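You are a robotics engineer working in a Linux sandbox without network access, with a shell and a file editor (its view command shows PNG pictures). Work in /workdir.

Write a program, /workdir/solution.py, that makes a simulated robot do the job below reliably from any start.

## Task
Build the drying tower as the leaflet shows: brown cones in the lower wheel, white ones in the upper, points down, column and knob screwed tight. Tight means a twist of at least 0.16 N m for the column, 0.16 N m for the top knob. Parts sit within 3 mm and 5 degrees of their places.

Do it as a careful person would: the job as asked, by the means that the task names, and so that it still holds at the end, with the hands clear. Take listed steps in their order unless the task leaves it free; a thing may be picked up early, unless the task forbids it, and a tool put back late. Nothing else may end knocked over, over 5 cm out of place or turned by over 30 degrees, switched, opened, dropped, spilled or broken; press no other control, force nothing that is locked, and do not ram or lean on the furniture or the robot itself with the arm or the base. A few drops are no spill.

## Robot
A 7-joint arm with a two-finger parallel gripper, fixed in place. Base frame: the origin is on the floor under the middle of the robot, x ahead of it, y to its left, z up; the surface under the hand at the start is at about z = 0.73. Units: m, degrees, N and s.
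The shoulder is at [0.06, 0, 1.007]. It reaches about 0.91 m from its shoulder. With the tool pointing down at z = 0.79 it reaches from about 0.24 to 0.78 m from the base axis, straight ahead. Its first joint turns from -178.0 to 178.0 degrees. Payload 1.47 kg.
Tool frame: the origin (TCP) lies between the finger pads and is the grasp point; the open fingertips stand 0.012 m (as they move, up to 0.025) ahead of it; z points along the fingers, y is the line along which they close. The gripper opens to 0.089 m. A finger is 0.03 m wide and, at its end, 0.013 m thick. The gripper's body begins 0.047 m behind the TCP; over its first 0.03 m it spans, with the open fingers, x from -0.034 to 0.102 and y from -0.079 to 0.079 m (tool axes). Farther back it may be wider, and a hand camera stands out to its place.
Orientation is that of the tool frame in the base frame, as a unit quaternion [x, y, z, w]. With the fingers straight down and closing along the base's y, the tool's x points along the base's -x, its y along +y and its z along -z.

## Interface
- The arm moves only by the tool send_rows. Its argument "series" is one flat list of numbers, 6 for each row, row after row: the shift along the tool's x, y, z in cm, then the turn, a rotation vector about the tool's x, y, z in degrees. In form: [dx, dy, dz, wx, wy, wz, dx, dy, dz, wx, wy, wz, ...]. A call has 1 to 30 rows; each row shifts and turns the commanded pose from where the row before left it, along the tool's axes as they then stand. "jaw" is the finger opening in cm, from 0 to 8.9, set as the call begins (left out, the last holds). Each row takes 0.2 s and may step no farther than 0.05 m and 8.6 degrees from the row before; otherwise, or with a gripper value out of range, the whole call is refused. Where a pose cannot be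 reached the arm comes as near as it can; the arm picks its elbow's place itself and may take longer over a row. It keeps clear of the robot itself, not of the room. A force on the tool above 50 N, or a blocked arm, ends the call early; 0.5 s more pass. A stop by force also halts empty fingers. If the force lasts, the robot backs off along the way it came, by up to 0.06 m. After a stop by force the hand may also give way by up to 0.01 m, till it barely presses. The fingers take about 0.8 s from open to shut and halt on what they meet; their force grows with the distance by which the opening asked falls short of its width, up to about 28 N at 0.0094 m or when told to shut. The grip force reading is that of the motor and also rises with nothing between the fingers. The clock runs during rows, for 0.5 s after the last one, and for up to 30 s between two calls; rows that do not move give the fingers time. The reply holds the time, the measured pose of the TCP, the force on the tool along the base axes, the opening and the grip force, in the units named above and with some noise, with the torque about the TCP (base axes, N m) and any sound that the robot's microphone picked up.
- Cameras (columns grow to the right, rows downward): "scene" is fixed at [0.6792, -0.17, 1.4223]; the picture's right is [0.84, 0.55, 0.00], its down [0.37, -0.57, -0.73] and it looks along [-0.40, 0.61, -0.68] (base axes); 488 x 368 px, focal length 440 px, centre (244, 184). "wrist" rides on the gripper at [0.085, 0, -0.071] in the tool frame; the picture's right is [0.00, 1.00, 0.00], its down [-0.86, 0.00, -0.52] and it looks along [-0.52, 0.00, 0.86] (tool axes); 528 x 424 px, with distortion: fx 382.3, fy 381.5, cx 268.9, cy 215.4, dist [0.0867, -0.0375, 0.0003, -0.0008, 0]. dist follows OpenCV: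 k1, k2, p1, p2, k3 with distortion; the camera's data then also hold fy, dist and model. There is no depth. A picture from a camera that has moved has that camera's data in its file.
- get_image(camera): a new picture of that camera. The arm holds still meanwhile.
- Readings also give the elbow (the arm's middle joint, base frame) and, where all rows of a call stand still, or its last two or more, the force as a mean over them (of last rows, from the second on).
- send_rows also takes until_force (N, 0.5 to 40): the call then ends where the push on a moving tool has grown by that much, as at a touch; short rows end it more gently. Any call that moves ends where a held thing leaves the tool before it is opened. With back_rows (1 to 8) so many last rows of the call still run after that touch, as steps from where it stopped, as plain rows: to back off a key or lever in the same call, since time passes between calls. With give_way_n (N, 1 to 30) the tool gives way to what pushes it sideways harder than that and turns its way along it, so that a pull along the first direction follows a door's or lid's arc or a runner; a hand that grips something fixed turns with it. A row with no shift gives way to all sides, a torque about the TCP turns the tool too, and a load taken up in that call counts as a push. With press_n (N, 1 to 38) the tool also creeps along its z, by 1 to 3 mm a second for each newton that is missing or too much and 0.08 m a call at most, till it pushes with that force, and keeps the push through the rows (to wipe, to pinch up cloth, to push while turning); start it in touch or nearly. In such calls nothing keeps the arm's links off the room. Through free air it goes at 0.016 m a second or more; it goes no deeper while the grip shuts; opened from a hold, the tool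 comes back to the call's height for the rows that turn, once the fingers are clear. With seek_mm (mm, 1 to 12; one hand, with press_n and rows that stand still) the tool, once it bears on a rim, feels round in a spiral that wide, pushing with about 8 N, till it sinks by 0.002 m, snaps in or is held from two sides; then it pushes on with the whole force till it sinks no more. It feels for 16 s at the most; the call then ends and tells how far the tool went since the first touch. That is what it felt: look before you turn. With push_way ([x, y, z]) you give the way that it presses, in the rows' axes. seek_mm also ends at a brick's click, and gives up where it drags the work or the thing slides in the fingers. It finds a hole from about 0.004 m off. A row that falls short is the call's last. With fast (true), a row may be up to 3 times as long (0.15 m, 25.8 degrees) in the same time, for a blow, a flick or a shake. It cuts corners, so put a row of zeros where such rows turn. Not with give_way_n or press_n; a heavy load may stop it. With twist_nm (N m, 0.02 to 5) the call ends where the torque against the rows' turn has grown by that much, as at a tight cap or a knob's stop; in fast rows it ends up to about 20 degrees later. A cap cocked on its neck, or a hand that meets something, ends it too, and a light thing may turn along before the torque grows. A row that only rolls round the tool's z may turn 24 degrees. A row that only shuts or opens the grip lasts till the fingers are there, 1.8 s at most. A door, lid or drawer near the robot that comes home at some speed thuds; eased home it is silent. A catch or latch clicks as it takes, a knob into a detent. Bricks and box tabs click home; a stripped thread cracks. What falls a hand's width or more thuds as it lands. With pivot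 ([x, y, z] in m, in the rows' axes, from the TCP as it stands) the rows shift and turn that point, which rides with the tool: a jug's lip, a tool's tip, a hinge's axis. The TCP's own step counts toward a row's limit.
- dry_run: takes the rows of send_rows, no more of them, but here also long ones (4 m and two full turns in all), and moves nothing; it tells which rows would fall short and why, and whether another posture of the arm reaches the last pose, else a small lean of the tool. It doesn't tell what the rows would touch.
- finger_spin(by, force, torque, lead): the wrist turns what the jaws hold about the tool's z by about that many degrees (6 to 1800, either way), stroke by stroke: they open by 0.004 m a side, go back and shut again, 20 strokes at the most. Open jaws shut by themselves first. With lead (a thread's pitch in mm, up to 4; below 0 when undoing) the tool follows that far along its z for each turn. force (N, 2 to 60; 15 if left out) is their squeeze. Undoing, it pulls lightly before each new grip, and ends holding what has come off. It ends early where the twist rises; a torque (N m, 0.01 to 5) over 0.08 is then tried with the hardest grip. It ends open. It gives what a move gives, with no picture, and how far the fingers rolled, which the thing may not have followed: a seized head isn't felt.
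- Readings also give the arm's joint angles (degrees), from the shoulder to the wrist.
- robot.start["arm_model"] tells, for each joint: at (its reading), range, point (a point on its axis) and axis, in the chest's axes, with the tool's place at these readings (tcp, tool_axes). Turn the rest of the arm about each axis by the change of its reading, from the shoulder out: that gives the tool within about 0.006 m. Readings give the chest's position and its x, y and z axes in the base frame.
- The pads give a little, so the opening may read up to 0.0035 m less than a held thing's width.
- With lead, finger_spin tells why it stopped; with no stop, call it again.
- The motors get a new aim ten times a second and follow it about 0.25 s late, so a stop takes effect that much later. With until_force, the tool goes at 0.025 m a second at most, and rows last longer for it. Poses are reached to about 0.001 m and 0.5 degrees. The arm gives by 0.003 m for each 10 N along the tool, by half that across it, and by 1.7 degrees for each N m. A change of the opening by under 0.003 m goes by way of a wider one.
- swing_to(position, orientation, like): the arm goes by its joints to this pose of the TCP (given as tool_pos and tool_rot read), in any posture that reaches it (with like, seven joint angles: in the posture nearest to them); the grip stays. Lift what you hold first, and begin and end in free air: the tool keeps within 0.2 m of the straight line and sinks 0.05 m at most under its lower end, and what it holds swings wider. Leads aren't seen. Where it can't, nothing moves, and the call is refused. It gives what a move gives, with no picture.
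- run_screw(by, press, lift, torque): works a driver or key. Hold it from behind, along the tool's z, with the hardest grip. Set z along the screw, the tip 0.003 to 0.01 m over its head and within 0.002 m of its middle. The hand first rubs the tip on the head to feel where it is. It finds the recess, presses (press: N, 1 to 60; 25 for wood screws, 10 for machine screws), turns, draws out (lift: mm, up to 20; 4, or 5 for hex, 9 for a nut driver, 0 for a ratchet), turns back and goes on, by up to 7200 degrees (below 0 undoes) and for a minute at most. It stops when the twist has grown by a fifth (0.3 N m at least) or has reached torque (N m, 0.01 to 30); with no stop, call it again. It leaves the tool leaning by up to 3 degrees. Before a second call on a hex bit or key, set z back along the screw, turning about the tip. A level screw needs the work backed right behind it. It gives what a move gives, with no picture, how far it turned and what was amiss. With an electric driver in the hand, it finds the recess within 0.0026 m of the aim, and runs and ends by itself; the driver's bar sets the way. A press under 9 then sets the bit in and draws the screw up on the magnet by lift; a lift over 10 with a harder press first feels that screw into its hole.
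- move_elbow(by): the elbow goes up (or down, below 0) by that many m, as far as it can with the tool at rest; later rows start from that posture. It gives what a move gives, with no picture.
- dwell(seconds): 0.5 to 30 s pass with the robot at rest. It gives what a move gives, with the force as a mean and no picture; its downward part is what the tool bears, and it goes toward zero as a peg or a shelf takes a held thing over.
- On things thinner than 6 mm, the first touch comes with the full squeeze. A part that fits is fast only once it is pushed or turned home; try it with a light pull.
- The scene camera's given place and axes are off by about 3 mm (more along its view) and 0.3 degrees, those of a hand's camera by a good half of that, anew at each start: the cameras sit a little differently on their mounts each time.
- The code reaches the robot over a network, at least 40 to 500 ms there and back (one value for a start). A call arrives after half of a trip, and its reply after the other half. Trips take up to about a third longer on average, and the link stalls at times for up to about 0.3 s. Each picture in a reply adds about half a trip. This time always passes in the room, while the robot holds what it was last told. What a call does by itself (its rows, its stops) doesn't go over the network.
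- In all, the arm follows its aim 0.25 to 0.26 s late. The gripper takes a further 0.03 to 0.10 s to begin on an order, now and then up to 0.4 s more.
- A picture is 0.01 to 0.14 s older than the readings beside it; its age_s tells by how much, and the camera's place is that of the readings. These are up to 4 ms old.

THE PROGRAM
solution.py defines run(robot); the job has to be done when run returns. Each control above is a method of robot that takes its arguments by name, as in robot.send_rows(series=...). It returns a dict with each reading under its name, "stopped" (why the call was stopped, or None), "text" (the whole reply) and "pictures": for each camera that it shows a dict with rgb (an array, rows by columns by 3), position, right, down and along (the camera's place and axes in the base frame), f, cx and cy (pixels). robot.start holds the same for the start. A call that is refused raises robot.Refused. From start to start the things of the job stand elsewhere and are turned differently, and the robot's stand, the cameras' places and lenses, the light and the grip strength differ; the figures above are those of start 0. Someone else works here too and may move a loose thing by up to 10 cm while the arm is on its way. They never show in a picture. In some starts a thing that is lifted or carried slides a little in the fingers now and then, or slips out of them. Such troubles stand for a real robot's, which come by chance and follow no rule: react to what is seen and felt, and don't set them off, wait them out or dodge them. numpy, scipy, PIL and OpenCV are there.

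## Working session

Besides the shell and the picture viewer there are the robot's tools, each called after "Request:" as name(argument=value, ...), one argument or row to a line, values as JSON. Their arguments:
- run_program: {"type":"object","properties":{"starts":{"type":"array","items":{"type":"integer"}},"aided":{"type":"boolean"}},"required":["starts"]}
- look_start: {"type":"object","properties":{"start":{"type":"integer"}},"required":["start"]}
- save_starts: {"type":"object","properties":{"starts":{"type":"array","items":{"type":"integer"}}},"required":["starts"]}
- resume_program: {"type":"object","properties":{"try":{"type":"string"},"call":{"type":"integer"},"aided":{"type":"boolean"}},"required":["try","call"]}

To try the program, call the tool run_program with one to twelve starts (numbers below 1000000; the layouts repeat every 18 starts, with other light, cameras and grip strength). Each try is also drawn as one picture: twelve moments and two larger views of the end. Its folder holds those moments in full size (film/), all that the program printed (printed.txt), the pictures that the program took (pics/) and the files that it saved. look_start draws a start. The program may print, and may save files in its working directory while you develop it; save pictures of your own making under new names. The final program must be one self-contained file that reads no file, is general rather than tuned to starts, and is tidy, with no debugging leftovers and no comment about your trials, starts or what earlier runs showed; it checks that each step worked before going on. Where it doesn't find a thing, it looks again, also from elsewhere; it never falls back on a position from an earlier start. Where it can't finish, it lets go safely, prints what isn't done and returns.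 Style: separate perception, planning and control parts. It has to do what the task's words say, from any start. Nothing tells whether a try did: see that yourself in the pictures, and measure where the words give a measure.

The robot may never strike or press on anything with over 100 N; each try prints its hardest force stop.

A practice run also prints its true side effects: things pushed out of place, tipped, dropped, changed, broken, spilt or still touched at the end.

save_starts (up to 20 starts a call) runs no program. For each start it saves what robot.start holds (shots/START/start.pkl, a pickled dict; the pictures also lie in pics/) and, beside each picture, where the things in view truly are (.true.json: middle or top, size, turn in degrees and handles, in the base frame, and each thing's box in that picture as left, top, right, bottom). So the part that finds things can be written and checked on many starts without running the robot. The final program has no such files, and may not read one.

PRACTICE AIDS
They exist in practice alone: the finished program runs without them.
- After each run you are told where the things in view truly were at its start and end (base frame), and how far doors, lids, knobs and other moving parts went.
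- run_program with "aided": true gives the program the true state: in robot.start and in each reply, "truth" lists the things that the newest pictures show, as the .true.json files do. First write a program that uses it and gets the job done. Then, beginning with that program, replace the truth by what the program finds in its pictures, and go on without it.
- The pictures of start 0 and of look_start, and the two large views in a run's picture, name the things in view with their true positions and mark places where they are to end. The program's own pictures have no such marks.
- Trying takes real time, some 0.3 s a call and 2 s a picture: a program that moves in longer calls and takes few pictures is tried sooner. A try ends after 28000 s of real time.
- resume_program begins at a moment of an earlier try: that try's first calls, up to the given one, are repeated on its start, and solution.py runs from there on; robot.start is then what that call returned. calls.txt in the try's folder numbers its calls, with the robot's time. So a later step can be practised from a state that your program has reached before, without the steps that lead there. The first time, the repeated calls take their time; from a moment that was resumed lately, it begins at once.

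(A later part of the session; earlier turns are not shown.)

Request:
run_program(
  starts=[300,301,302,303,304,305,306,307,308,309,310,311],
)

```text
start 300: the program ran to its end; ended at 967 s after 398 calls; force stops 0; side effects: none; picture: runs/048_start300/film.png
truly, at the start (base frame, m): tower foot middle [0.275, 0.481, 0.765], turned 148.0 degrees; cone wheel middle [0.064, 0.537, 0.75], turned 134.0 degrees; cone wheel middle [0.197, 0.671, 0.75], turned -64.0 degrees; brown cone middle [0.415, 0.34, 0.78], turned -74.0 degrees; brown cone middle [0.425, 0.304, 0.78], turned -74.0 degrees; brown cone middle [0.436, 0.267, 0.78], turned -74.0 degrees; brown cone middle [0.446, 0.231, 0.78], turned -74.0 degrees; brown cone middle [0.457, 0.194, 0.78], turned -74.0 degrees; white cone middle [0.458, 0.353, 0.78], turned -74.0 degrees; white cone middle [0.469, 0.316, 0.78], turned -74.0 degrees; white cone middle [0.479, 0.279, 0.78], turned -74.0 degrees; white cone middle [0.489, 0.243, 0.78], turned -74.0 degrees; white cone middle [0.5, 0.206, 0.78], turned -74.0 degrees; column middle [-0.039, 0.59, 0.786], turned -37.0 degrees; top knob middle [0.187, 0.3, 0.741], turned -9.0 degrees; carrying block middle [0.457, 0.273, 0.745], turned -74.0 degrees
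truly, at the end (base frame, m): tower foot middle [0.276, 0.481, 0.765], turned 148.0 degrees; cone wheel middle [0.276, 0.48, 0.872], turned 136.0 degrees; cone wheel middle [0.275, 0.481, 0.77], turned -80.0 degrees; brown cone middle [0.242, 0.513, 0.795], turned 17.0 degrees; brown cone middle [0.283, 0.435, 0.795], turned -17.0 degrees; brown cone middle [0.234, 0.459, 0.795], turned -75.0 degrees; white cone middle [0.295, 0.523, 0.897], turned -50.0 degrees; white cone middle [0.284, 0.436, 0.897], turned -29.0 degrees; white cone middle [0.243, 0.513, 0.897], turned -56.0 degrees; white cone middle [0.321, 0.475, 0.897], turned -24.0 degrees; white cone middle [0.236, 0.459, 0.897], turned -55.0 degrees; column middle [0.276, 0.481, 0.847], turned -69.0 degrees; top knob middle [0.276, 0.481, 0.904], turned -3.0 degrees; carrying block middle [0.457, 0.273, 0.745], turned -74.0 degrees; leaflet middle [0.609, 0.561, 0.863], turned -33.0 degrees
The drying tower is built.

start 301: the program ran to its end; ended at 936 s after 348 calls; force stops 0; side effects: none; picture: runs/048_start301/film.png
truly, at the start (base frame, m): tower foot middle [0.369, 0.369, 0.765], turned 39.0 degrees; cone wheel middle [0.158, 0.413, 0.75], turned -21.0 degrees; cone wheel middle [0.236, 0.598, 0.75], turned -43.0 degrees; brown cone middle [0.404, 0.185, 0.78], turned -27.0 degrees; brown cone middle [0.438, 0.168, 0.78], turned -27.0 degrees; brown cone middle [0.472, 0.151, 0.78], turned -27.0 degrees; brown cone middle [0.505, 0.133, 0.78], turned -27.0 degrees; brown cone middle [0.539, 0.116, 0.78], turned -27.0 degrees; white cone middle [0.424, 0.225, 0.78], turned -27.0 degrees; white cone middle [0.458, 0.208, 0.78], turned -27.0 degrees; white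 cone middle [0.492, 0.191, 0.78], turned -27.0 degrees; white cone middle [0.526, 0.173, 0.78], turned -27.0 degrees; white cone middle [0.56, 0.156, 0.78], turned -27.0 degrees; column middle [0.022, 0.547, 0.786], turned -43.0 degrees; top knob middle [0.235, 0.316, 0.741], turned -171.0 degrees
truly, at the end (base frame, m): tower foot middle [0.369, 0.369, 0.765], turned 39.0 degrees; cone wheel middle [0.368, 0.369, 0.872], turned -19.0 degrees; cone wheel middle [0.369, 0.37, 0.77], turned -90.0 degrees; brown cone middle [0.368, 0.324, 0.795], turned 79.0 degrees; brown cone middle [0.413, 0.355, 0.795], turned -40.0 degrees; brown cone middle [0.325, 0.355, 0.795], turned 45.0 degrees; brown cone middle [0.396, 0.407, 0.795], turned 55.0 degrees; white cone middle [0.368, 0.324, 0.897], turned -2.0 degrees; white cone middle [0.412, 0.355, 0.897], turned -6.0 degrees; white cone middle [0.342, 0.407, 0.897], turned 30.0 degrees; white cone middle [0.325, 0.356, 0.897], turned 10.0 degrees; white cone middle [0.396, 0.406, 0.897], turned 51.0 degrees; column middle [0.369, 0.369, 0.847], turned -95.0 degrees; top knob middle [0.369, 0.369, 0.904], turned -175.0 degrees; leaflet middle [0.65, 0.471, 0.863], turned -49.0 degrees; carrying block middle [0.482, 0.171, 0.745], turned -27.0 degrees
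The drying tower is built.

start 302: the program ran to its end; ended at 1362 s after 492 calls; force stops 0; side effects: none; picture: runs/048_start302/film.png
truly, at the start (base frame, m): tower foot middle [0.342, 0.452, 0.765], turned -46.0 degrees; cone wheel middle [0.16, 0.562, 0.75], turned -135.0 degrees; cone wheel middle [0.376, 0.672, 0.75], turned 37.0 degrees; brown cone middle [0.479, 0.396, 0.78], turned -58.0 degrees; brown cone middle [0.499, 0.364, 0.78], turned -58.0 degrees; brown cone middle [0.519, 0.331, 0.78], turned -58.0 degrees; brown cone middle [0.539, 0.299, 0.78], turned -58.0 degrees; brown cone middle [0.559, 0.267, 0.78], turned -58.0 degrees; white cone middle [0.517, 0.42, 0.78], turned -58.0 degrees; white cone middle [0.537, 0.387, 0.78], turned -58.0 degrees; white cone middle [0.557, 0.355, 0.78], turned -58.0 degrees; white cone middle [0.577, 0.323, 0.78], turned -58.0 degrees; white cone middle [0.597, 0.291, 0.78], turned -58.0 degrees; column middle [0.248, 0.761, 0.786], turned -69.0 degrees; top knob middle [0.259, 0.374, 0.741], turned -125.0 degrees
truly, at the end (base frame, m): tower foot middle [0.342, 0.452, 0.765], turned -46.0 degrees; cone wheel middle [0.342, 0.452, 0.872], turned -152.0 degrees; cone wheel middle [0.342, 0.452, 0.77], turned 58.0 degrees; brown cone middle [0.299, 0.435, 0.795], turned -77.0 degrees; brown cone middle [0.312, 0.488, 0.795], turned -73.0 degrees; white cone middle [0.362, 0.494, 0.897], turned -43.0 degrees; white cone middle [0.349, 0.407, 0.897], turned -37.0 degrees; white cone middle [0.301, 0.432, 0.897], turned -46.0 degrees; white cone middle [0.387, 0.446, 0.897], turned 13.0 degrees; white cone middle [0.308, 0.485, 0.897], turned -28.0 degrees; top knob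 middle [0.342, 0.452, 0.904], turned 101.0 degrees; carrying block middle [0.538, 0.344, 0.745], turned -58.0 degrees
The drying tower is built.

start 303: the program ran to its end; ended at 1093 s after 436 calls; force stops 0; side effects: none; picture: runs/048_start303/film.png
truly, at the start (base frame, m): tower foot middle [0.297, 0.327, 0.765], turned -42.0 degrees; cone wheel middle [0.191, 0.466, 0.75], turned -89.0 degrees; cone wheel middle [0.3, 0.669, 0.75], turned 13.0 degrees; brown cone middle [0.41, 0.44, 0.78], turned -50.0 degrees; brown cone middle [0.434, 0.411, 0.78], turned -50.0 degrees; brown cone middle [0.459, 0.382, 0.78], turned -50.0 degrees; brown cone middle [0.483, 0.352, 0.78], turned -50.0 degrees; brown cone middle [0.508, 0.323, 0.78], turned -50.0 degrees; white cone middle [0.444, 0.469, 0.78], turned -50.0 degrees; white cone middle [0.469, 0.44, 0.78], turned -50.0 degrees; white cone middle [0.493, 0.411, 0.78], turned -50.0 degrees; white cone middle [0.518, 0.382, 0.78], turned -50.0 degrees; white cone middle [0.542, 0.352, 0.78], turned -50.0 degrees; column middle [0.11, 0.72, 0.786], turned -61.0 degrees; top knob middle [0.411, 0.574, 0.741], turned -59.0 degrees
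truly, at the end (base frame, m): tower foot middle [0.297, 0.327, 0.765], turned -42.0 degrees; cone wheel middle [0.298, 0.327, 0.872], turned -91.0 degrees; cone wheel middle [0.297, 0.327, 0.77], turned 51.0 degrees; brown cone middle [0.295, 0.281, 0.795], turned -24.0 degrees; brown cone middle [0.34, 0.309, 0.795], turned -37.0 degrees; white cone middle [0.325, 0.363, 0.897], turned -47.0 degrees; white cone middle [0.296, 0.28, 0.897], turned -41.0 degrees; white cone middle [0.341, 0.312, 0.897], turned -41.0 degrees; white cone middle [0.272, 0.364, 0.897], turned -80.0 degrees; white cone middle [0.253, 0.314, 0.897], turned -33.0 degrees; top knob middle [0.297, 0.327, 0.904], turned -114.0 degrees; carrying block middle [0.476, 0.396, 0.745], turned -50.0 degrees
The drying tower is built.

start 304: the program ran to its end; ended at 950 s after 328 calls; force stops 0; side effects: none; picture: runs/048_start304/film.png
truly, at the start (base frame, m): tower foot middle [0.336, 0.023, 0.765], turned -173.0 degrees; cone wheel middle [0.411, 0.265, 0.75], turned 94.0 degrees; cone wheel middle [0.564, 0.319, 0.75], turned -7.0 degrees; brown cone middle [0.467, -0.055, 0.78], turned -88.0 degrees; brown cone middle [0.468, -0.093, 0.78], turned -88.0 degrees; brown cone middle [0.47, -0.131, 0.78], turned -88.0 degrees; brown cone middle [0.471, -0.169, 0.78], turned -88.0 degrees; brown cone middle [0.473, -0.207, 0.78], turned -88.0 degrees; white cone middle [0.512, -0.053, 0.78], turned -88.0 degrees; white cone middle [0.513, -0.091, 0.78], turned -88.0 degrees; white cone middle [0.515, -0.129, 0.78], turned -88.0 degrees; white cone middle [0.516, -0.167, 0.78], turned -88.0 degrees; white cone middle [0.518, -0.205, 0.78], turned -88.0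 degrees; column middle [0.337, 0.404, 0.786], turned -106.0 degrees; top knob middle [0.585, -0.034, 0.741], turned -31.0 degrees; carrying block middle [0.492, -0.13, 0.745], turned -88.0 degrees
truly, at the end (base frame, m): tower foot middle [0.336, 0.023, 0.765], turned -173.0 degrees; cone wheel middle [0.336, 0.024, 0.872], turned 72.0 degrees; cone wheel middle [0.336, 0.024, 0.77], turned -69.0 degrees; brown cone middle [0.3, -0.005, 0.795], turned -150.0 degrees; brown cone middle [0.353, -0.019, 0.795], turned -132.0 degrees; white cone middle [0.299, 0.05, 0.897], turned -75.0 degrees; white cone middle [0.35, 0.068, 0.897], turned -93.0 degrees; white cone middle [0.35, -0.02, 0.897], turned -58.0 degrees; white cone middle [0.299, -0.003, 0.897], turned -71.0 degrees; white cone middle [0.382, 0.023, 0.897], turned -61.0 degrees; column middle [0.336, 0.023, 0.847], turned -141.0 degrees; top knob middle [0.336, 0.023, 0.904], turned -22.0 degrees; carrying block middle [0.492, -0.13, 0.745], turned -88.0 degrees
The drying tower is built.

start 305: the program ran to its end; ended at 1352 s after 552 calls; force stops 0; side effects: none; picture: runs/048_start305/film.png
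truly, at the start (base frame, m): tower foot middle [0.391, 0.458, 0.765], turned -128.0 degrees; cone wheel middle [0.205, 0.575, 0.75], turned 47.0 degrees; cone wheel middle [0.276, 0.745, 0.75], turned -120.0 degrees; brown cone middle [0.43, 0.275, 0.78], turned -39.0 degrees; brown cone middle [0.46, 0.251, 0.78], turned -39.0 degrees; brown cone middle [0.489, 0.227, 0.78], turned -39.0 degrees; brown cone middle [0.519, 0.204, 0.78], turned -39.0 degrees; brown cone middle [0.549, 0.18, 0.78], turned -39.0 degrees; white cone middle [0.458, 0.31, 0.78], turned -39.0 degrees; white cone middle [0.488, 0.286, 0.78], turned -39.0 degrees; white cone middle [0.517, 0.262, 0.78], turned -39.0 degrees; white cone middle [0.547, 0.239, 0.78], turned -39.0 degrees; white cone middle [0.577, 0.215, 0.78], turned -39.0 degrees; column middle [0.033, 0.66, 0.786], turned -79.0 degrees; top knob middle [0.43, 0.582, 0.741], turned -152.0 degrees; carrying block middle [0.503, 0.245, 0.745], turned -39.0 degrees
truly, at the end (base frame, m): tower foot middle [0.391, 0.458, 0.765], turned -128.0 degrees; cone wheel middle [0.391, 0.458, 0.872], turned 24.0 degrees; cone wheel middle [0.391, 0.458, 0.77], turned 169.0 degrees; brown cone middle [0.422, 0.424, 0.795], turned 59.0 degrees; brown cone middle [0.369, 0.417, 0.795], turned 50.0 degrees; white cone middle [0.386, 0.504, 0.897], turned -5.0 degrees; white cone middle [0.346, 0.468, 0.897], turned 6.0 degrees; white cone middle [0.422, 0.424, 0.897], turned -29.0 degrees; white cone middle [0.367, 0.418, 0.897], turned -11.0 degrees; white cone middle [0.433, 0.477, 0.897], turned 41.0 degrees; top knob middle [0.391, 0.458, 0.904], turned -168.0 degrees; carrying block middle [0.503, 0.245, 0.745], turned -39.0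 degrees; leaflet middle [0.645, 0.709, 0.863], turned -40.0 degrees
The drying tower is built.

start 306: the program ran to its end; ended at 932 s after 351 calls; force stops 0; side effects: none; picture: runs/048_start306/film.png
truly, at the start (base frame, m): tower foot middle [0.254, 0.35, 0.765], turned -80.0 degrees; cone wheel middle [0.414, 0.527, 0.75], turned -33.0 degrees; cone wheel middle [0.229, 0.634, 0.75], turned -43.0 degrees; brown cone middle [0.431, 0.297, 0.78], turned -41.0 degrees; brown cone middle [0.46, 0.272, 0.78], turned -41.0 degrees; brown cone middle [0.489, 0.248, 0.78], turned -41.0 degrees; brown cone middle [0.517, 0.223, 0.78], turned -41.0 degrees; brown cone middle [0.546, 0.198, 0.78], turned -41.0 degrees; white cone middle [0.46, 0.331, 0.78], turned -41.0 degrees; white cone middle [0.489, 0.307, 0.78], turned -41.0 degrees; white cone middle [0.518, 0.282, 0.78], turned -41.0 degrees; white cone middle [0.547, 0.257, 0.78], turned -41.0 degrees; white cone middle [0.576, 0.233, 0.78], turned -41.0 degrees; column middle [0.031, 0.634, 0.786], turned -31.0 degrees; top knob middle [0.163, 0.55, 0.741], turned -73.0 degrees; carrying block middle [0.503, 0.265, 0.745], turned -41.0 degrees
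truly, at the end (base frame, m): tower foot middle [0.254, 0.35, 0.765], turned -80.0 degrees; cone wheel middle [0.254, 0.35, 0.872], turned 61.0 degrees; cone wheel middle [0.254, 0.351, 0.77], turned -82.0 degrees; brown cone middle [0.299, 0.342, 0.795], turned -70.0 degrees; brown cone middle [0.26, 0.305, 0.795], turned 16.0 degrees; brown cone middle [0.213, 0.33, 0.795], turned -41.0 degrees; white cone middle [0.299, 0.342, 0.897], turned 9.0 degrees; white cone middle [0.223, 0.384, 0.897], turned -29.0 degrees; white cone middle [0.26, 0.305, 0.897], turned -16.0 degrees; white cone middle [0.213, 0.331, 0.897], turned -24.0 degrees; white cone middle [0.276, 0.391, 0.897], turned -5.0 degrees; column middle [0.254, 0.35, 0.847], turned -75.0 degrees; top knob middle [0.254, 0.35, 0.904], turned -85.0 degrees; carrying block middle [0.503, 0.265, 0.745], turned -41.0 degrees
The drying tower is built.

start 307: the program ran to its end; ended at 1055 s after 373 calls; force stops 0; side effects: none; picture: runs/048_start307/film.png
truly, at the start (base frame, m): tower foot middle [0.422, 0.397, 0.765], turned 44.0 degrees; cone wheel middle [0.186, 0.464, 0.75], turned -124.0 degrees; cone wheel middle [0.23, 0.728, 0.75], turned 163.0 degrees; brown cone middle [0.507, 0.267, 0.78], turned -22.0 degrees; brown cone middle [0.542, 0.252, 0.78], turned -22.0 degrees; brown cone middle [0.578, 0.238, 0.78], turned -22.0 degrees; brown cone middle [0.613, 0.224, 0.78], turned -22.0 degrees; brown cone middle [0.648, 0.209, 0.78], turned -22.0 degrees; white cone middle [0.524, 0.308, 0.78], turned -22.0 degrees; white cone middle [0.559, 0.294, 0.78], turned -22.0 degrees; white cone middle [0.595, 0.28, 0.78], turned -22.0 degrees; white cone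 middle [0.63, 0.265, 0.78], turned -22.0 degrees; white cone middle [0.665, 0.251, 0.78], turned -22.0 degrees; column middle [0.287, 0.616, 0.786], turned -71.0 degrees; top knob middle [0.329, 0.248, 0.741], turned -8.0 degrees; carrying block middle [0.586, 0.259, 0.745], turned -22.0 degrees
truly, at the end (base frame, m): tower foot middle [0.422, 0.397, 0.765], turned 44.0 degrees; cone wheel middle [0.422, 0.397, 0.872], turned -168.0 degrees; cone wheel middle [0.421, 0.397, 0.77], turned 118.0 degrees; brown cone middle [0.399, 0.438, 0.795], turned 46.0 degrees; brown cone middle [0.415, 0.351, 0.795], turned 60.0 degrees; brown cone middle [0.376, 0.388, 0.795], turned 13.0 degrees; white cone middle [0.417, 0.352, 0.897], turned -1.0 degrees; white cone middle [0.464, 0.378, 0.897], turned -6.0 degrees; white cone middle [0.399, 0.437, 0.897], turned 27.0 degrees; white cone middle [0.377, 0.387, 0.897], turned 18.0 degrees; white cone middle [0.453, 0.431, 0.897], turned 48.0 degrees; top knob middle [0.422, 0.397, 0.904], turned 19.0 degrees; leaflet middle [0.593, 0.594, 0.863], turned -34.0 degrees; carrying block middle [0.586, 0.259, 0.745], turned -22.0 degrees
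The drying tower is built.

start 308: the program ran to its end; ended at 958 s after 374 calls; force stops 0; side effects: none; picture: runs/048_start308/film.png
truly, at the start (base frame, m): tower foot middle [0.338, 0.488, 0.765], turned -110.0 degrees; cone wheel middle [0.08, 0.537, 0.75], turned -38.0 degrees; cone wheel middle [0.202, 0.658, 0.75], turned -136.0 degrees; brown cone middle [0.43, 0.361, 0.78], turned -59.0 degrees; brown cone middle [0.449, 0.328, 0.78], turned -59.0 degrees; brown cone middle [0.469, 0.295, 0.78], turned -59.0 degrees; brown cone middle [0.488, 0.263, 0.78], turned -59.0 degrees; brown cone middle [0.508, 0.23, 0.78], turned -59.0 degrees; white cone middle [0.468, 0.384, 0.78], turned -59.0 degrees; white cone middle [0.488, 0.351, 0.78], turned -59.0 degrees; white cone middle [0.507, 0.318, 0.78], turned -59.0 degrees; white cone middle [0.527, 0.286, 0.78], turned -59.0 degrees; white cone middle [0.546, 0.253, 0.78], turned -59.0 degrees; column middle [0.014, 0.742, 0.786], turned -34.0 degrees; top knob middle [0.42, 0.607, 0.741], turned 95.0 degrees; carrying block middle [0.488, 0.307, 0.745], turned -59.0 degrees
truly, at the end (base frame, m): tower foot middle [0.338, 0.488, 0.765], turned -110.0 degrees; cone wheel middle [0.338, 0.488, 0.872], turned -85.0 degrees; cone wheel middle [0.338, 0.488, 0.77], turned -155.0 degrees; brown cone middle [0.296, 0.469, 0.795], turned -66.0 degrees; brown cone middle [0.343, 0.442, 0.795], turned -22.0 degrees; brown cone middle [0.382, 0.479, 0.795], turned -75.0 degrees; white cone middle [0.362, 0.527, 0.897], turned -43.0 degrees; white cone middle [0.342, 0.442, 0.897], turned -36.0 degrees; white cone middle [0.383, 0.477, 0.897], turned -34.0 degrees; white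 cone middle [0.296, 0.47, 0.897], turned -17.0 degrees; white cone middle [0.308, 0.523, 0.897], turned -28.0 degrees; top knob middle [0.338, 0.488, 0.904], turned -41.0 degrees; carrying block middle [0.488, 0.307, 0.745], turned -59.0 degrees; leaflet middle [0.492, 0.774, 0.863], turned -46.0 degrees
The drying tower is built.

start 309: the program ran to its end; ended at 1005 s after 388 calls; force stops 0; side effects: none; picture: runs/048_start309/film.png
truly, at the start (base frame, m): tower foot middle [0.138, 0.406, 0.765], turned 21.0 degrees; cone wheel middle [-0.03, 0.572, 0.75], turned -164.0 degrees; cone wheel middle [0.217, 0.752, 0.75], turned -132.0 degrees; brown cone middle [0.379, 0.39, 0.78], turned -61.0 degrees; brown cone middle [0.397, 0.356, 0.78], turned -61.0 degrees; brown cone middle [0.416, 0.323, 0.78], turned -61.0 degrees; brown cone middle [0.434, 0.29, 0.78], turned -61.0 degrees; brown cone middle [0.452, 0.257, 0.78], turned -61.0 degrees; white cone middle [0.418, 0.411, 0.78], turned -61.0 degrees; white cone middle [0.437, 0.378, 0.78], turned -61.0 degrees; white cone middle [0.455, 0.345, 0.78], turned -61.0 degrees; white cone middle [0.474, 0.312, 0.78], turned -61.0 degrees; white cone middle [0.492, 0.278, 0.78], turned -61.0 degrees; column middle [0.09, 0.639, 0.786], turned -30.0 degrees; top knob middle [0.202, 0.593, 0.741], turned -70.0 degrees
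truly, at the end (base frame, m): tower foot middle [0.138, 0.406, 0.765], turned 20.0 degrees; cone wheel middle [0.137, 0.406, 0.872], turned 152.0 degrees; cone wheel middle [0.137, 0.406, 0.77], turned 151.0 degrees; brown cone middle [0.157, 0.364, 0.795], turned -74.0 degrees; white cone middle [0.145, 0.452, 0.897], turned -180.0 degrees; white cone middle [0.157, 0.364, 0.897], turned -161.0 degrees; white cone middle [0.184, 0.412, 0.897], turned -85.0 degrees; white cone middle [0.097, 0.428, 0.897], turned -5.0 degrees; white cone middle [0.104, 0.374, 0.897], turned -1.0 degrees; top knob middle [0.138, 0.406, 0.904], turned -62.0 degrees; carrying block middle [0.435, 0.334, 0.745], turned -61.0 degrees
The drying tower is built.

start 310: the program ran to its end; ended at 919 s after 345 calls; force stops 0; side effects: none; picture: runs/048_start310/film.png
truly, at the start (base frame, m): tower foot middle [0.441, 0.466, 0.765], turned 100.0 degrees; cone wheel middle [0.161, 0.589, 0.75], turned 156.0 degrees; cone wheel middle [0.349, 0.652, 0.75], turned 64.0 degrees; brown cone middle [0.53, 0.294, 0.78], turned -23.0 degrees; brown cone middle [0.565, 0.279, 0.78], turned -23.0 degrees; brown cone middle [0.6, 0.265, 0.78], turned -23.0 degrees; brown cone middle [0.635, 0.25, 0.78], turned -23.0 degrees; brown cone middle [0.67, 0.235, 0.78], turned -23.0 degrees; white cone middle [0.547, 0.336, 0.78], turned -23.0 degrees; white cone middle [0.582, 0.321, 0.78], turned -23.0 degrees; white cone middle [0.617, 0.306, 0.78], turned -23.0 degrees; white cone middle [0.652, 0.292, 0.78], turned -23.0 degrees; white cone middle [0.687, 0.277, 0.78], turned -23.0 degrees; top knob middle [0.271, 0.533, 0.741], turned 119.0 degrees
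truly, at the end (base frame, m): tower foot middle [0.441, 0.466, 0.765], turned 100.0 degrees; cone wheel middle [0.441, 0.466, 0.872], turned 127.0 degrees; cone wheel middle [0.441, 0.466, 0.77], turned 52.0 degrees; brown cone middle [0.439, 0.42, 0.795], turned 71.0 degrees; brown cone middle [0.484, 0.451, 0.795], turned -17.0 degrees; brown cone middle [0.396, 0.454, 0.795], turned 17.0 degrees; white cone middle [0.485, 0.453, 0.897], turned 19.0 degrees; white cone middle [0.442, 0.421, 0.897], turned -12.0 degrees; white cone middle [0.413, 0.503, 0.897], turned 30.0 degrees; white cone middle [0.397, 0.451, 0.897], turned 30.0 degrees; white cone middle [0.467, 0.504, 0.897], turned 51.0 degrees; top knob middle [0.441, 0.466, 0.904], turned 105.0 degrees; carrying block middle [0.608, 0.286, 0.745], turned -23.0 degrees; leaflet middle [0.574, 0.773, 0.863], turned -58.0 degrees
The drying tower is built.

start 311: the program ran to its end; ended at 982 s after 393 calls; force stops 0; side effects: none; picture: runs/048_start311/film.png
truly, at the start (base frame, m): tower foot middle [0.284, 0.549, 0.765], turned -69.0 degrees; cone wheel middle [0.063, 0.5, 0.75], turned 110.0 degrees; cone wheel middle [0.117, 0.7, 0.75], turned 29.0 degrees; brown cone middle [0.335, 0.327, 0.78], turned -16.0 degrees; brown cone middle [0.372, 0.316, 0.78], turned -16.0 degrees; brown cone middle [0.408, 0.306, 0.78], turned -16.0 degrees; brown cone middle [0.445, 0.295, 0.78], turned -16.0 degrees; brown cone middle [0.481, 0.284, 0.78], turned -16.0 degrees; white cone middle [0.348, 0.37, 0.78], turned -16.0 degrees; white cone middle [0.385, 0.36, 0.78], turned -16.0 degrees; white cone middle [0.421, 0.349, 0.78], turned -16.0 degrees; white cone middle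 [0.457, 0.338, 0.78], turned -16.0 degrees; white cone middle [0.494, 0.328, 0.78], turned -16.0 degrees; column middle [-0.118, 0.651, 0.786], turned -61.0 degrees; top knob middle [-0.047, 0.728, 0.741], turned 102.0 degrees; carrying block middle [0.415, 0.327, 0.745], turned -16.0 degrees
truly, at the end (base frame, m): tower foot middle [0.284, 0.549, 0.765], turned -70.0 degrees; cone wheel middle [0.284, 0.549, 0.872], turned 69.0 degrees; cone wheel middle [0.284, 0.55, 0.77], turned -5.0 degrees; brown cone middle [0.331, 0.545, 0.795], turned -63.0 degrees; brown cone middle [0.295, 0.504, 0.795], turned 24.0 degrees; brown cone middle [0.245, 0.526, 0.795], turned 24.0 degrees; white cone middle [0.301, 0.593, 0.897], turned 18.0 degrees; white cone middle [0.245, 0.525, 0.897], turned 6.0 degrees; white cone middle [0.296, 0.505, 0.897], turned 10.0 degrees; white cone middle [0.33, 0.546, 0.897], turned 12.0 degrees; white cone middle [0.248, 0.578, 0.897], turned 2.0 degrees; top knob middle [0.284, 0.549, 0.904], turned 80.0 degrees; leaflet middle [0.449, 0.735, 0.863], turned -53.0 degrees; carrying block middle [0.414, 0.327, 0.745], turned -16.0 degrees
The drying tower is built.
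```

```bash
cd /workdir && cat dev/ends.py dev/surveys.py dev/around.py; python dev/ends.py 048; python dev/surveys.py 048; ls runs/048_start300 runs/048_start300/film
```

```text
import glob,sys
from PIL import Image, ImageDraw
D=sorted(glob.glob(f'/workdir/runs/{sys.argv[1]}_*')); W,H=400,300
S=Image.new('RGB',(W*4,H*((len(D)+3)//4)))
for i,d in enumerate(D):
    im=Image.open(sorted(glob.glob(d+'/film/*.png'))[-1]).convert('RGB').resize((W,H)); ImageDraw.Draw(im).text((4,4),d.split('/')[-1],fill='yellow'); S.paste(im,(i%4*W,i//4*H))
S.save('/workdir/tmp/m.png')
import glob,sys
for d in sorted(glob.glob(f'/workdir/runs/{sys.argv[1]}_*')):
    C=[l.split() for l in open(d+'/calls.txt') if l.split() and l.split()[0].isdigit()]
    names=[c[3] for c in C]
    sv=[];last=-99
    for i in range(len(C)-3):
        if names[i:i+4]==['swing_to','get_image','swing_to','get_image']:
            if i-last>3: sv.append(int(C[i][0]))
            last=i
    print(d[-3:],len(C),'surveys',sv[1:],'spins',[int(c[0]) for c in C if c[3]=='finger_spin'])
"""around.py RUN START:CALL ... -> tmp/m.png with the wrist pictures just before each call and the first survey views after."""
import glob,sys
from PIL import Image, ImageDraw
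W,H=330,265; rows=[]
for a in sys.argv[2:]:
    s,c=a.split(':'); c=int(c); d=f'/workdir/runs/{sys.argv[1]}_start{s}'
    C=[l.split() for l in open(d+'/calls.txt') if l.split() and l.split()[0].isdigit()]
    gi=[int(x[0]) for x in C if x[3]=='get_image']
    P=sorted(glob.glob(d+'/pics/*_wrist.png'))[1:]
    assert len(P)==len(gi),(len(P),len(gi))
    k=sum(g<c for g in gi)
    ks=[j for j in (k-3,k-2,k-1,k,k+1) if 0<=j<len(P)]
    rows.append([(P[j],f'{s} call {gi[j]}') for j in ks])
    print(s,[ (x[0],x[1],x[3][:6]) for x in C if c-12<=int(x[0])<=c])
S=Image.new('RGB',(W*5,H*len(rows)))
for r,row in enumerate(rows):
    for i,(p,t) in enumerate(row):
        im=Image.open(p).convert('RGB').resize((W,H)); ImageDraw.Draw(im).text((4,4),t,fill='yellow'); S.paste(im,(i*W,r*H))
S.save('/workdir/tmp/m.png')
300 398 surveys [] spins [69, 74, 249, 254, 259]
301 348 surveys [] spins [54, 58, 198, 203, 208]
302 492 surveys [31, 236] spins [102, 107, 347, 352, 357]
303 436 surveys [] spins [75, 80, 277, 282, 287]
304 328 surveys [] spins [59, 63, 198, 202, 206]
305 552 surveys [86, 150] spins [262, 267, 410, 415, 420]
306 351 surveys [] spins [57, 62, 223, 228, 233]
307 373 surveys [] spins [53, 57, 248, 252, 257]
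308 374 surveys [] spins [79, 83, 229, 234, 239]
309 388 surveys [] spins [69, 74, 241, 246, 251]
310 345 surveys [] spins [65, 69, 221, 225, 229]
311 393 surveys [] spins [54, 59, 252, 257, 262]
runs/048_start300:
calls.txt
film
film.png
pics
printed.txt
solution.py

runs/048_start300/film:
00_0s.png
01_36s.png
02_64s.png
03_87s.png
04_113s.png
05_213s.png
06_314s.png
07_397s.png
08_491s.png
09_634s.png
10_827s.png
11_967s.png
```

View /workdir/tmp/m.png

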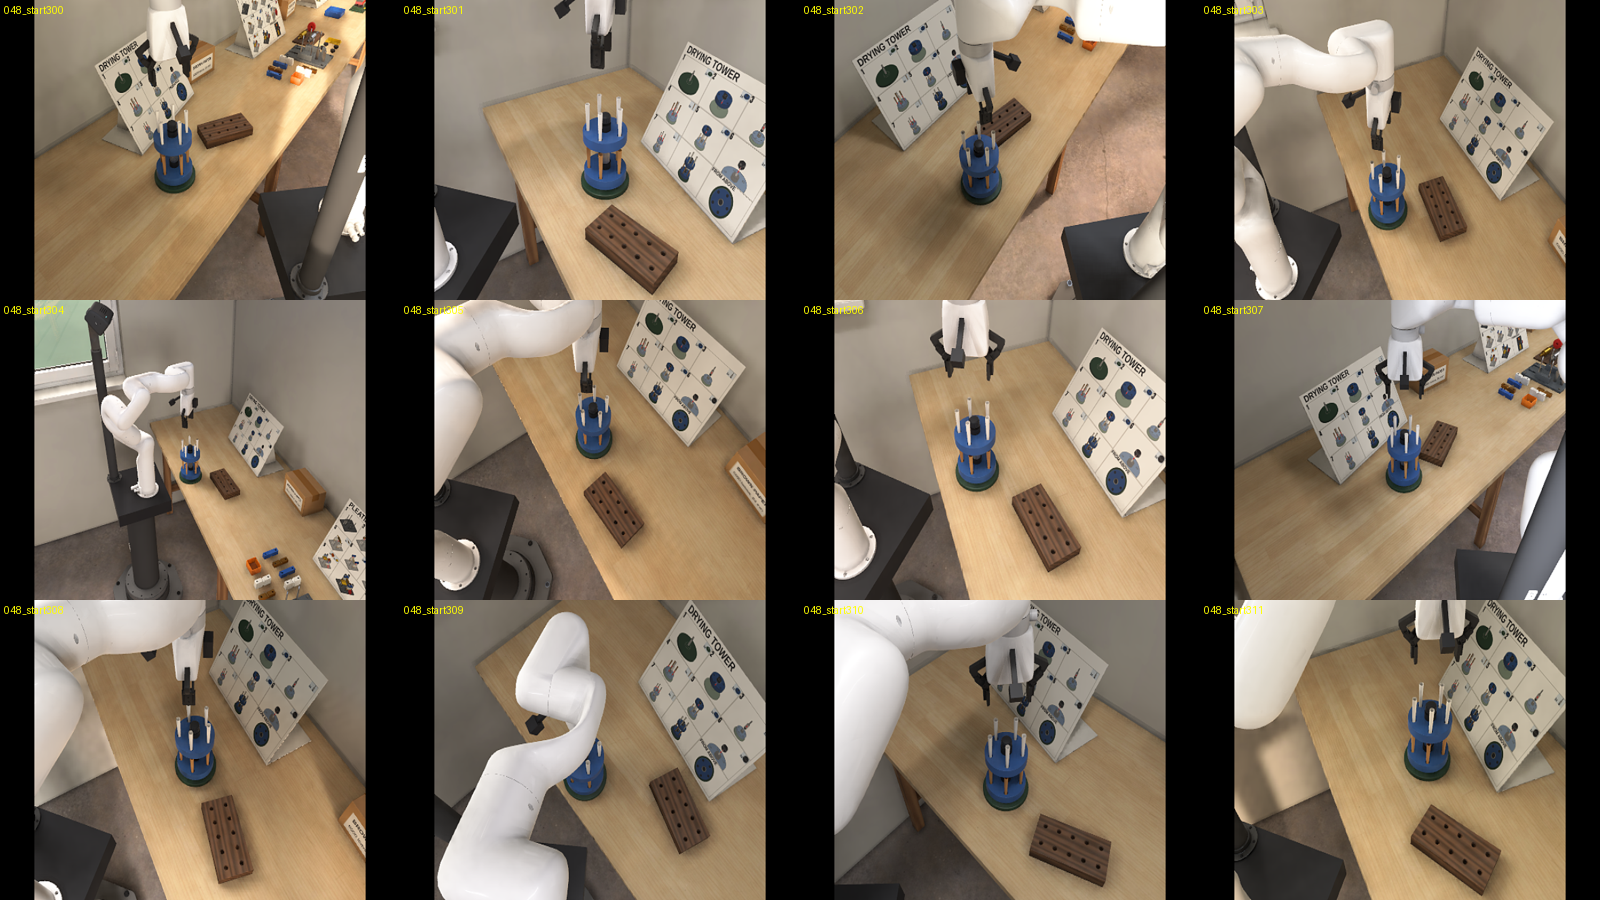

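```bash
cd /workdir && python dev/around.py 048 302:31 302:236 305:86 305:150
```

```text
302 [('19', '53.8', 'send_r'), ('20', '54.1', 'get_im'), ('21', '69.8', 'send_r'), ('22', '70.2', 'get_im'), ('23', '72.4', 'send_r'), ('24', '76.8', 'send_r'), ('25', '77.1', 'get_im'), ('26', '79.0', 'send_r'), ('27', '80.6', 'send_r'), ('28', '81.6', 'send_r'), ('29', '85.7', 'send_r'), ('30', '87.7', 'send_r'), ('31', '89.9', 'swing_')]
302 [('224', '591.8', 'send_r'), ('225', '598.4', 'send_r'), ('226', '599.7', 'send_r'), ('227', '602.6', 'move_e'), ('228', '603.6', 'swing_'), ('229', '610.5', 'send_r'), ('230', '611.7', 'send_r'), ('231', '618.2', 'send_r'), ('232', '619.6', 'send_r'), ('233', '621.4', 'send_r'), ('234', '624.7', 'send_r'), ('235', '626.7', 'send_r'), ('236', '629.6', 'swing_')]
305 [('74', '148.9', 'send_r'), ('75', '151.5', 'send_r'), ('76', '152.4', 'move_e'), ('77', '153.2', 'swing_'), ('78', '156.2', 'send_r'), ('79', '157.3', 'move_e'), ('80', '158.1', 'swing_'), ('81', '162.0', 'send_r'), ('82', '163.2', 'send_r'), ('83', '164.8', 'send_r'), ('84', '167.7', 'send_r'), ('85', '169.1', 'send_r'), ('86', '171.1', 'swing_')]
305 [('138', '310.4', 'send_r'), ('139', '310.4', 'get_im'), ('140', '314.4', 'send_r'), ('141', '314.4', 'get_im'), ('142', '318.4', 'send_r'), ('143', '319.6', 'move_e'), ('144', '320.3', 'swing_'), ('145', '320.4', 'get_im'), ('146', '324.4', 'send_r'), ('147', '324.5', 'get_im'), ('148', '330.8', 'send_r'), ('149', '331.6', 'send_r'), ('150', '334.9', 'swing_')]
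```

View /workdir/tmp/m.png

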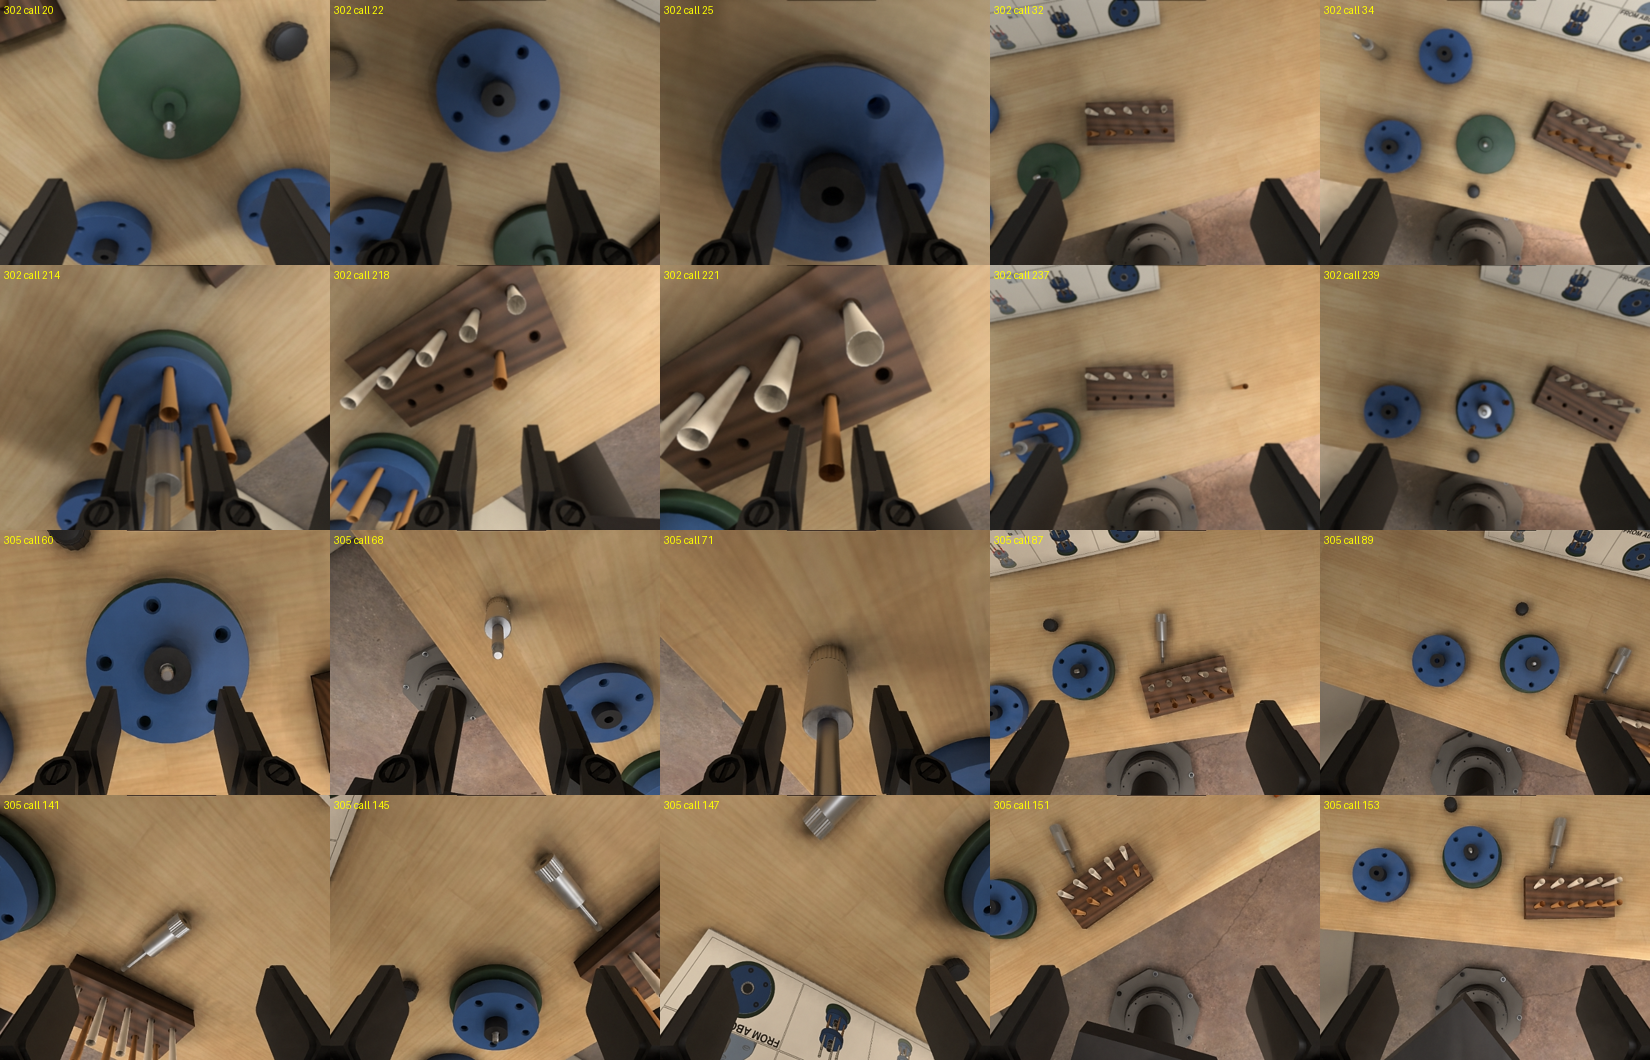

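```bash
cd /workdir && sed -n '24,34p;219,240p' runs/048_start302/calls.txt | cut -c1-220; echo; sed -n '70,88p;100,200p' runs/048_start305/calls.txt | cut -c1-130
```

```text
24 76.8 s send_rows
25 77.1 s get_image
26 79.0 s send_rows
27 80.6 s send_rows
28 81.6 s send_rows
29 85.7 s send_rows
30 87.7 s send_rows
31 89.9 s swing_to
32 90.3 s get_image
33 92.9 s swing_to
34 93.2 s get_image
219 580.8 s send_rows
220 585.2 s send_rows
221 585.5 s get_image
222 587.1 s send_rows
223 588.8 s send_rows
224 591.8 s send_rows
225 598.4 s send_rows
226 599.7 s send_rows
227 602.6 s move_elbow
228 603.6 s swing_to
229 610.5 s send_rows
230 611.7 s send_rows
231 618.2 s send_rows
232 619.6 s send_rows
233 621.4 s send_rows
234 624.7 s send_rows
235 626.7 s send_rows
236 629.6 s swing_to
237 629.9 s get_image
238 632.4 s swing_to
239 632.8 s get_image
240 634.6 s swing_to

70 139.1 s send_rows
71 139.2 s get_image
72 140.5 s send_rows
73 141.9 s send_rows
74 148.9 s send_rows
75 151.5 s send_rows
76 152.4 s move_elbow
77 153.2 s swing_to
78 156.2 s send_rows
79 157.3 s move_elbow
80 158.1 s swing_to
81 162.0 s send_rows
82 163.2 s send_rows
83 164.8 s send_rows
84 167.7 s send_rows
85 169.1 s send_rows
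86 171.1 s swing_to
87 171.1 s get_image
88 172.5 s swing_to
100 213.8 s swing_to
101 213.8 s get_image
102 217.8 s send_rows
103 218.8 s move_elbow
104 219.6 s swing_to
105 219.6 s get_image
106 220.9 s move_elbow
107 221.7 s swing_to
108 225.5 s send_rows
109 226.5 s move_elbow
110 227.3 s swing_to
111 227.4 s get_image
112 257.1 s move_elbow
113 258.0 s swing_to
114 260.8 s send_rows
115 260.8 s get_image
116 264.9 s send_rows
117 264.9 s get_image
118 268.9 s send_rows
119 269.0 s get_image
120 273.0 s send_rows
121 273.1 s get_image
122 283.1 s send_rows
123 284.3 s move_elbow
124 285.1 s swing_to
125 285.2 s get_image
126 289.2 s send_rows
127 289.3 s get_image
128 293.2 s send_rows
129 294.2 s move_elbow
130 295.1 s swing_to
131 295.1 s get_image
132 296.2 s move_elbow
133 297.0 s swing_to
134 300.8 s send_rows
135 302.2 s move_elbow
136 303.0 s swing_to
137 303.0 s get_image
138 310.4 s send_rows
139 310.4 s get_image
140 314.4 s send_rows
141 314.4 s get_image
142 318.4 s send_rows
143 319.6 s move_elbow
144 320.3 s swing_to
145 320.4 s get_image
146 324.4 s send_rows
147 324.5 s get_image
148 330.8 s send_rows
149 331.6 s send_rows
150 334.9 s swing_to
151 335.0 s get_image
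152 336.9 s swing_to
153 336.9 s get_image
154 338.8 s swing_to
155 338.9 s get_image
156 355.8 s send_rows
157 359.4 s send_rows
158 360.3 s move_elbow
159 361.1 s swing_to
160 366.3 s send_rows
161 367.2 s move_elbow
162 368.0 s swing_to
163 369.6 s send_rows
164 369.6 s get_image
165 371.4 s send_rows
166 372.2 s move_elbow
167 373.0 s swing_to
168 377.0 s send_rows
169 377.9 s move_elbow
170 378.7 s swing_to
171 380.3 s send_rows
172 380.4 s get_image
173 382.1 s send_rows
174 383.0 s move_elbow
175 383.8 s swing_to
176 387.6 s send_rows
177 388.4 s move_elbow
178 389.2 s swing_to
179 390.8 s send_rows
180 390.9 s get_image
181 392.6 s send_rows
182 393.5 s move_elbow
183 394.3 s swing_to
184 398.1 s send_rows
185 399.0 s move_elbow
186 399.7 s swing_to
187 401.5 s send_rows
188 401.6 s get_image
189 412.1 s move_elbow
190 412.9 s swing_to
191 419.5 s send_rows
192 422.1 s send_rows
193 422.2 s get_image
194 423.9 s send_rows
195 428.1 s send_rows
196 428.1 s get_image
197 429.4 s send_rows
198 431.2 s send_rows
199 439.2 s send_rows
200 439.4 s get_image
```

```bash
cd /workdir && cat src/p5_arm.py; sed -n 338,410p src/p4_plan.py
```

```text
# ======================================================================================
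# Control
# ======================================================================================

class Setback(Exception):
    """A step did not work out, but the job may go on after a new look at the table."""


class Refusal(Setback):
    """The robot would not make a call; nothing has moved."""


class Arm:
    """The robot's calls. Rows are relative, so the commanded pose is tracked here."""

    def __init__(self, robot):
        self.robot = robot
        self.mount = np.zeros(6)
        self.read(robot.start)
        self.commanded, self.exact = self.tool, False
        self.jaw, self.width = self.opening, None   # the opening asked for, and the width of a firm hold

    def read(self, reply):
        self.tool = Pose(np.array(reply["tool_pos"]), Rotation.from_quat(reply["tool_rot"]))
        self.opening, self.joints = reply["opening"], reply["joint angles"]
        self.stopped = reply.get("stopped") or ""

    def call(self, control, ends_at=None, **arguments):
        """Makes a call that should leave the commanded pose at `ends_at`. Tells whether it ran to its end."""
        try:
            self.read(getattr(self.robot, control)(**arguments))
        except self.robot.Refused as refusal:
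            raise Refusal(f"the robot refused a call: {refusal}") from refusal
        if self.stopped or ends_at is None:
            self.commanded, self.exact = self.tool, False
        else:
            self.commanded = ends_at
        if self.width and (self.opening < 0.87 * self.width or "left the tool" in self.stopped):
            self.width = None
            raise Setback("the part slipped in the fingers")
        return not self.stopped

    @property
    def aim(self):
        """The commanded pose, its roll counted the way that the wrist is wound."""
        aim, wound = Aim.of(self.commanded), self.joints[4] + self.joints[6]
        return replace(aim, roll=wrap(aim.roll + wound) - wound)

    @property
    def contorted(self):
        """Whether the upper arm, the forearm or the wrist has turned over."""
        return abs(self.joints[2]) > 85 or abs(self.joints[4]) > 130 or self.joints[5] < 0

    def send(self, poses, **options):
        """Sends the tool through the poses, a row for each. Tells whether it got to the end."""
        for first in range(0, len(poses), 30):
            way = [self.commanded, *poses[first:first + 30]]
            rows = [a.inverse() * b for a, b in zip(way, way[1:])]
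            series = [float(x) for row in rows for x in (*row.position * 100, *row.rotation.as_rotvec(degrees=True))]
            if not self.call("send_rows", way[-1], series=series, **options):
                return False
        return True

    def move(self, *aims, **options):
        """Moves through free air by way of the aims, easing into the last one. If it falls short, it goes back."""
        way = [self.aim]
        for aim in aims:
            way += way[-1].line_to(aim, 0.036, 8.0)
        way[-1:] = [way[-2].toward(way[-1], share) for share in (0.6, 0.85, 0.96, 1.0)]
        if not self.send([aim.pose for aim in way[1:]], **options):
            raise Setback(f"a move was stopped: {self.stopped}")
        if np.linalg.norm(self.tool.position - self.commanded.position) > 0.006:
            self.send([aim.pose for aim in way[-2::-1]])
            self.commanded, self.exact = self.tool, False
            raise Setback("the arm fell short of its aim")

    def feel(self, offset, force, gentle=0.006):
        """Shifts the tool slowly, and slower still over the last stretch. Tells whether a touch stopped it."""
        start, length, way = self.commanded, np.linalg.norm(offset), unit(offset)
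        brisk = max(length - gentle, 0.0)
        marks = [*np.linspace(0, brisk, int(np.ceil(brisk / 0.005)) + 1)[1:],
                 *np.linspace(brisk, length, int(np.ceil((length - brisk) / 0.0015)) + 1)[1:]]
        if self.send([start.shifted(way * mark) for mark in marks], until_force=force):
            return False
        self.commanded = start.shifted(way * ((self.tool.position - start.position) @ way))
        return True

    def seek(self, width):
        """Pushes down lightly and feels round for a hole or a stud. Tells whether it was found."""
        down = self.commanded.rotation.inv().apply(-UP).tolist()
        self.call("send_rows", series=[0.0] * 48, press_n=6, push_way=down, seek_mm=width * 1000)
        return "it sank" in self.stopped

    def spin(self, angle, torque):
        """Turns what the fingers hold along the kit's thread. Tells whether it came tight, and whether it is gone."""
        self.width = None
        self.call("finger_spin", by=angle, force=15, torque=torque, lead=float(np.sign(angle)) * 1.25)
        return "torque" in self.stopped, "nothing" in self.stopped

    def swing(self, aim, like=None):
        """Goes by the joints to the aim, by default in the plain posture; the commanded pose is then exact."""
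        pose, like = aim.pose, like or aim.posture.joints
        if not self.call("swing_to", pose, position=pose.position.tolist(),
                         orientation=pose.rotation.as_quat().tolist(), like=like):
            raise Setback(f"a swing was stopped: {self.stopped}")
        self.exact = True

    def settle(self):
        """Brings a drifted elbow up, and makes the commanded pose exact after a call that left it in doubt."""
        aim = self.aim
        if abs(self.joints[2]) > 20:
            self.call("move_elbow", by=0.3)
        if not self.exact:
            self.swing(aim, self.joints)

    def grip(self, opening):
        self.jaw, self.width = opening, None
        self.send([self.commanded], jaw=opening * 100)

    def holds_something(self):
        """Shuts the fingers a little more, and tells whether they meet anything."""
        if self.jaw and not self.width:
            self.grip(max(self.jaw - 0.0035, 0.0))
        return self.opening > self.jaw + 0.002

    def look(self):
        picture = self.robot.get_image(camera="wrist")["pictures"]["wrist"]
        return View(picture, self.mount, self.tool, self.opening)
        boxes, spine = np.array(hand_boxes(opening))[..., None], aim.posture.spine
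        local = aim.pose.rotation.as_matrix().T @ (points - aim.position).T
        near = (local[2] < 0.06) & (np.abs(local[0]) < 0.17) & (np.abs(local[1]) < 0.15)
        local = np.ascontiguousarray(local[:, near])
        beyond = np.abs(local - boxes.mean(axis=2)) - np.ptp(boxes, axis=2) / 2
        high = points[points[:, 2] > spine[:, 2].min() - ARM_RADIUS - 0.03]
        return np.append(beyond.max(axis=1).min(axis=1, initial=1.0), cdist(high, spine).min(initial=1.0) - ARM_RADIUS)

    def crowding(self, aim, opening):
        """A cost that grows as the hand nears things; infinite where it would touch a known one."""
        over_table = min(aim.pose.apply(hand_skin(round(opening, 3)))[:, 2].min(),
                         aim.posture.spine[:, 2].min() - ARM_RADIUS) - TABLE
        gaps = np.append(self.gaps(self.solid, aim, opening), over_table) if over_table > 0.0007 else np.zeros(1)
        if gaps.min() < 0.0007:
            return np.inf
        doubtful = self.gaps(self.surroundings.tall, aim, opening).min()
        return np.exp(-gaps / 0.005).sum() + 2 * np.exp(-max(doubtful, -0.03) / self.MARGIN)

    def passage(self, aim, shift, opening, held=None):
        """The crowding on the straight way from the aim; infinite unless there is open sky at its end."""
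        if self.sunk(self.skyline, aim.shifted(shift), opening, held) > 0 or not aim.shifted(shift / 3).reachable:
            return np.inf
        count = int(np.linalg.norm(shift) / 0.02) + 1
        return max(self.crowding(aim.shifted(shift * (k + 1) / count), opening) for k in range(count))

    def way_out(self, aim, width, held):
        """The cheapest shift that frees a gripped body, with its cost: upward, or else out from under something."""
        for height in (0.03, 0.06):
            cost = self.passage(aim, height * UP, width, held)
            if cost < np.inf:
                return cost / 2, height * UP
        best, body = (np.inf, None), Body(held.shape, aim.pose * held.pose)
        for shift in (0.06 * heading(aim.side + turn) + 0.01 * UP for turn in range(0, 360, 45)):
            if all(body.distance(self.solid - shift * share).min() > -0.002 for share in np.linspace(0.15, 1, 7)):
                best = min(best, (1 + self.passage(aim, shift, width, held), shift), key=lambda option: option[0])
        return best

    @staticmethod
    def twist(aim, roll):
        """The cost of a wrist that is rolled far, or far from where it was."""
        return abs(aim.roll) * (0.002 + abs(aim.pitch) / 4000) + abs(aim.roll - roll) * 0.001

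    def risk(self, aim):
        """The cost of an aim that has failed before, or of a nearly straight wrist, which follows its aim badly."""
        failures = sum(np.linalg.norm(other.position - aim.position) < 0.02
                       and np.hypot(wrap(other.side - aim.side), other.pitch - aim.pitch) < 25 for other in self.failed)
        return failures ** 2 + max(35 - aim.posture.joints[5], 0) / 8 * (abs(aim.pitch) > 20)

    def best_placing(self, held, seats, roll):
        """The cheapest placing of a held body on any of the seats: cost, aim and seat."""
        wide, best = HANDLES[held.shape].wide, (np.inf, None, None)
        options = [(self.twist(aim, roll) + abs(aim.pitch) / 30, aim, seat)
                   for seat in seats for aim in placings(held, seat) if -62 < aim.pitch < 82]
        for cost, aim, seat in sorted(options, key=lambda option: option[0]):
            rise = (seat.entry + self.MARGIN) * UP
            if cost < best[0] and aim.reachable and aim.shifted(rise).reachable:
                cost += self.risk(aim) + self.crowding(aim, wide)
                if cost < best[0]:
                    cost += max(self.passage(aim, shift, wide) for shift in (rise, -0.045 * aim.pose.axis)) / 2
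                if cost < best[0]:
                    best = (cost, aim, seat)
        return best

    def grasps(self, body, ways, roll, wanted=lambda cost, _: cost < np.inf):
        """The wanted ways to take a body that the hand can get into and out of, with their costs; plain ones first."""
        handle, rest = HANDLES[body.shape], self.without(body)
        options = [(cost + self.twist(aim, roll), aim, width) for cost, aim, width in ways]
        for cost, aim, width in sorted(options, key=lambda option: option[0]):
            held = Body(body.shape, aim.pose.inverse() * body.pose)
            if aim.reachable and wanted(cost, held):
                cost += self.risk(aim) + self.crowding(aim, handle.wide)
                if wanted(cost, held):
                    cost += self.passage(aim, -handle.standoff * aim.pose.axis, handle.wide) / 2
```

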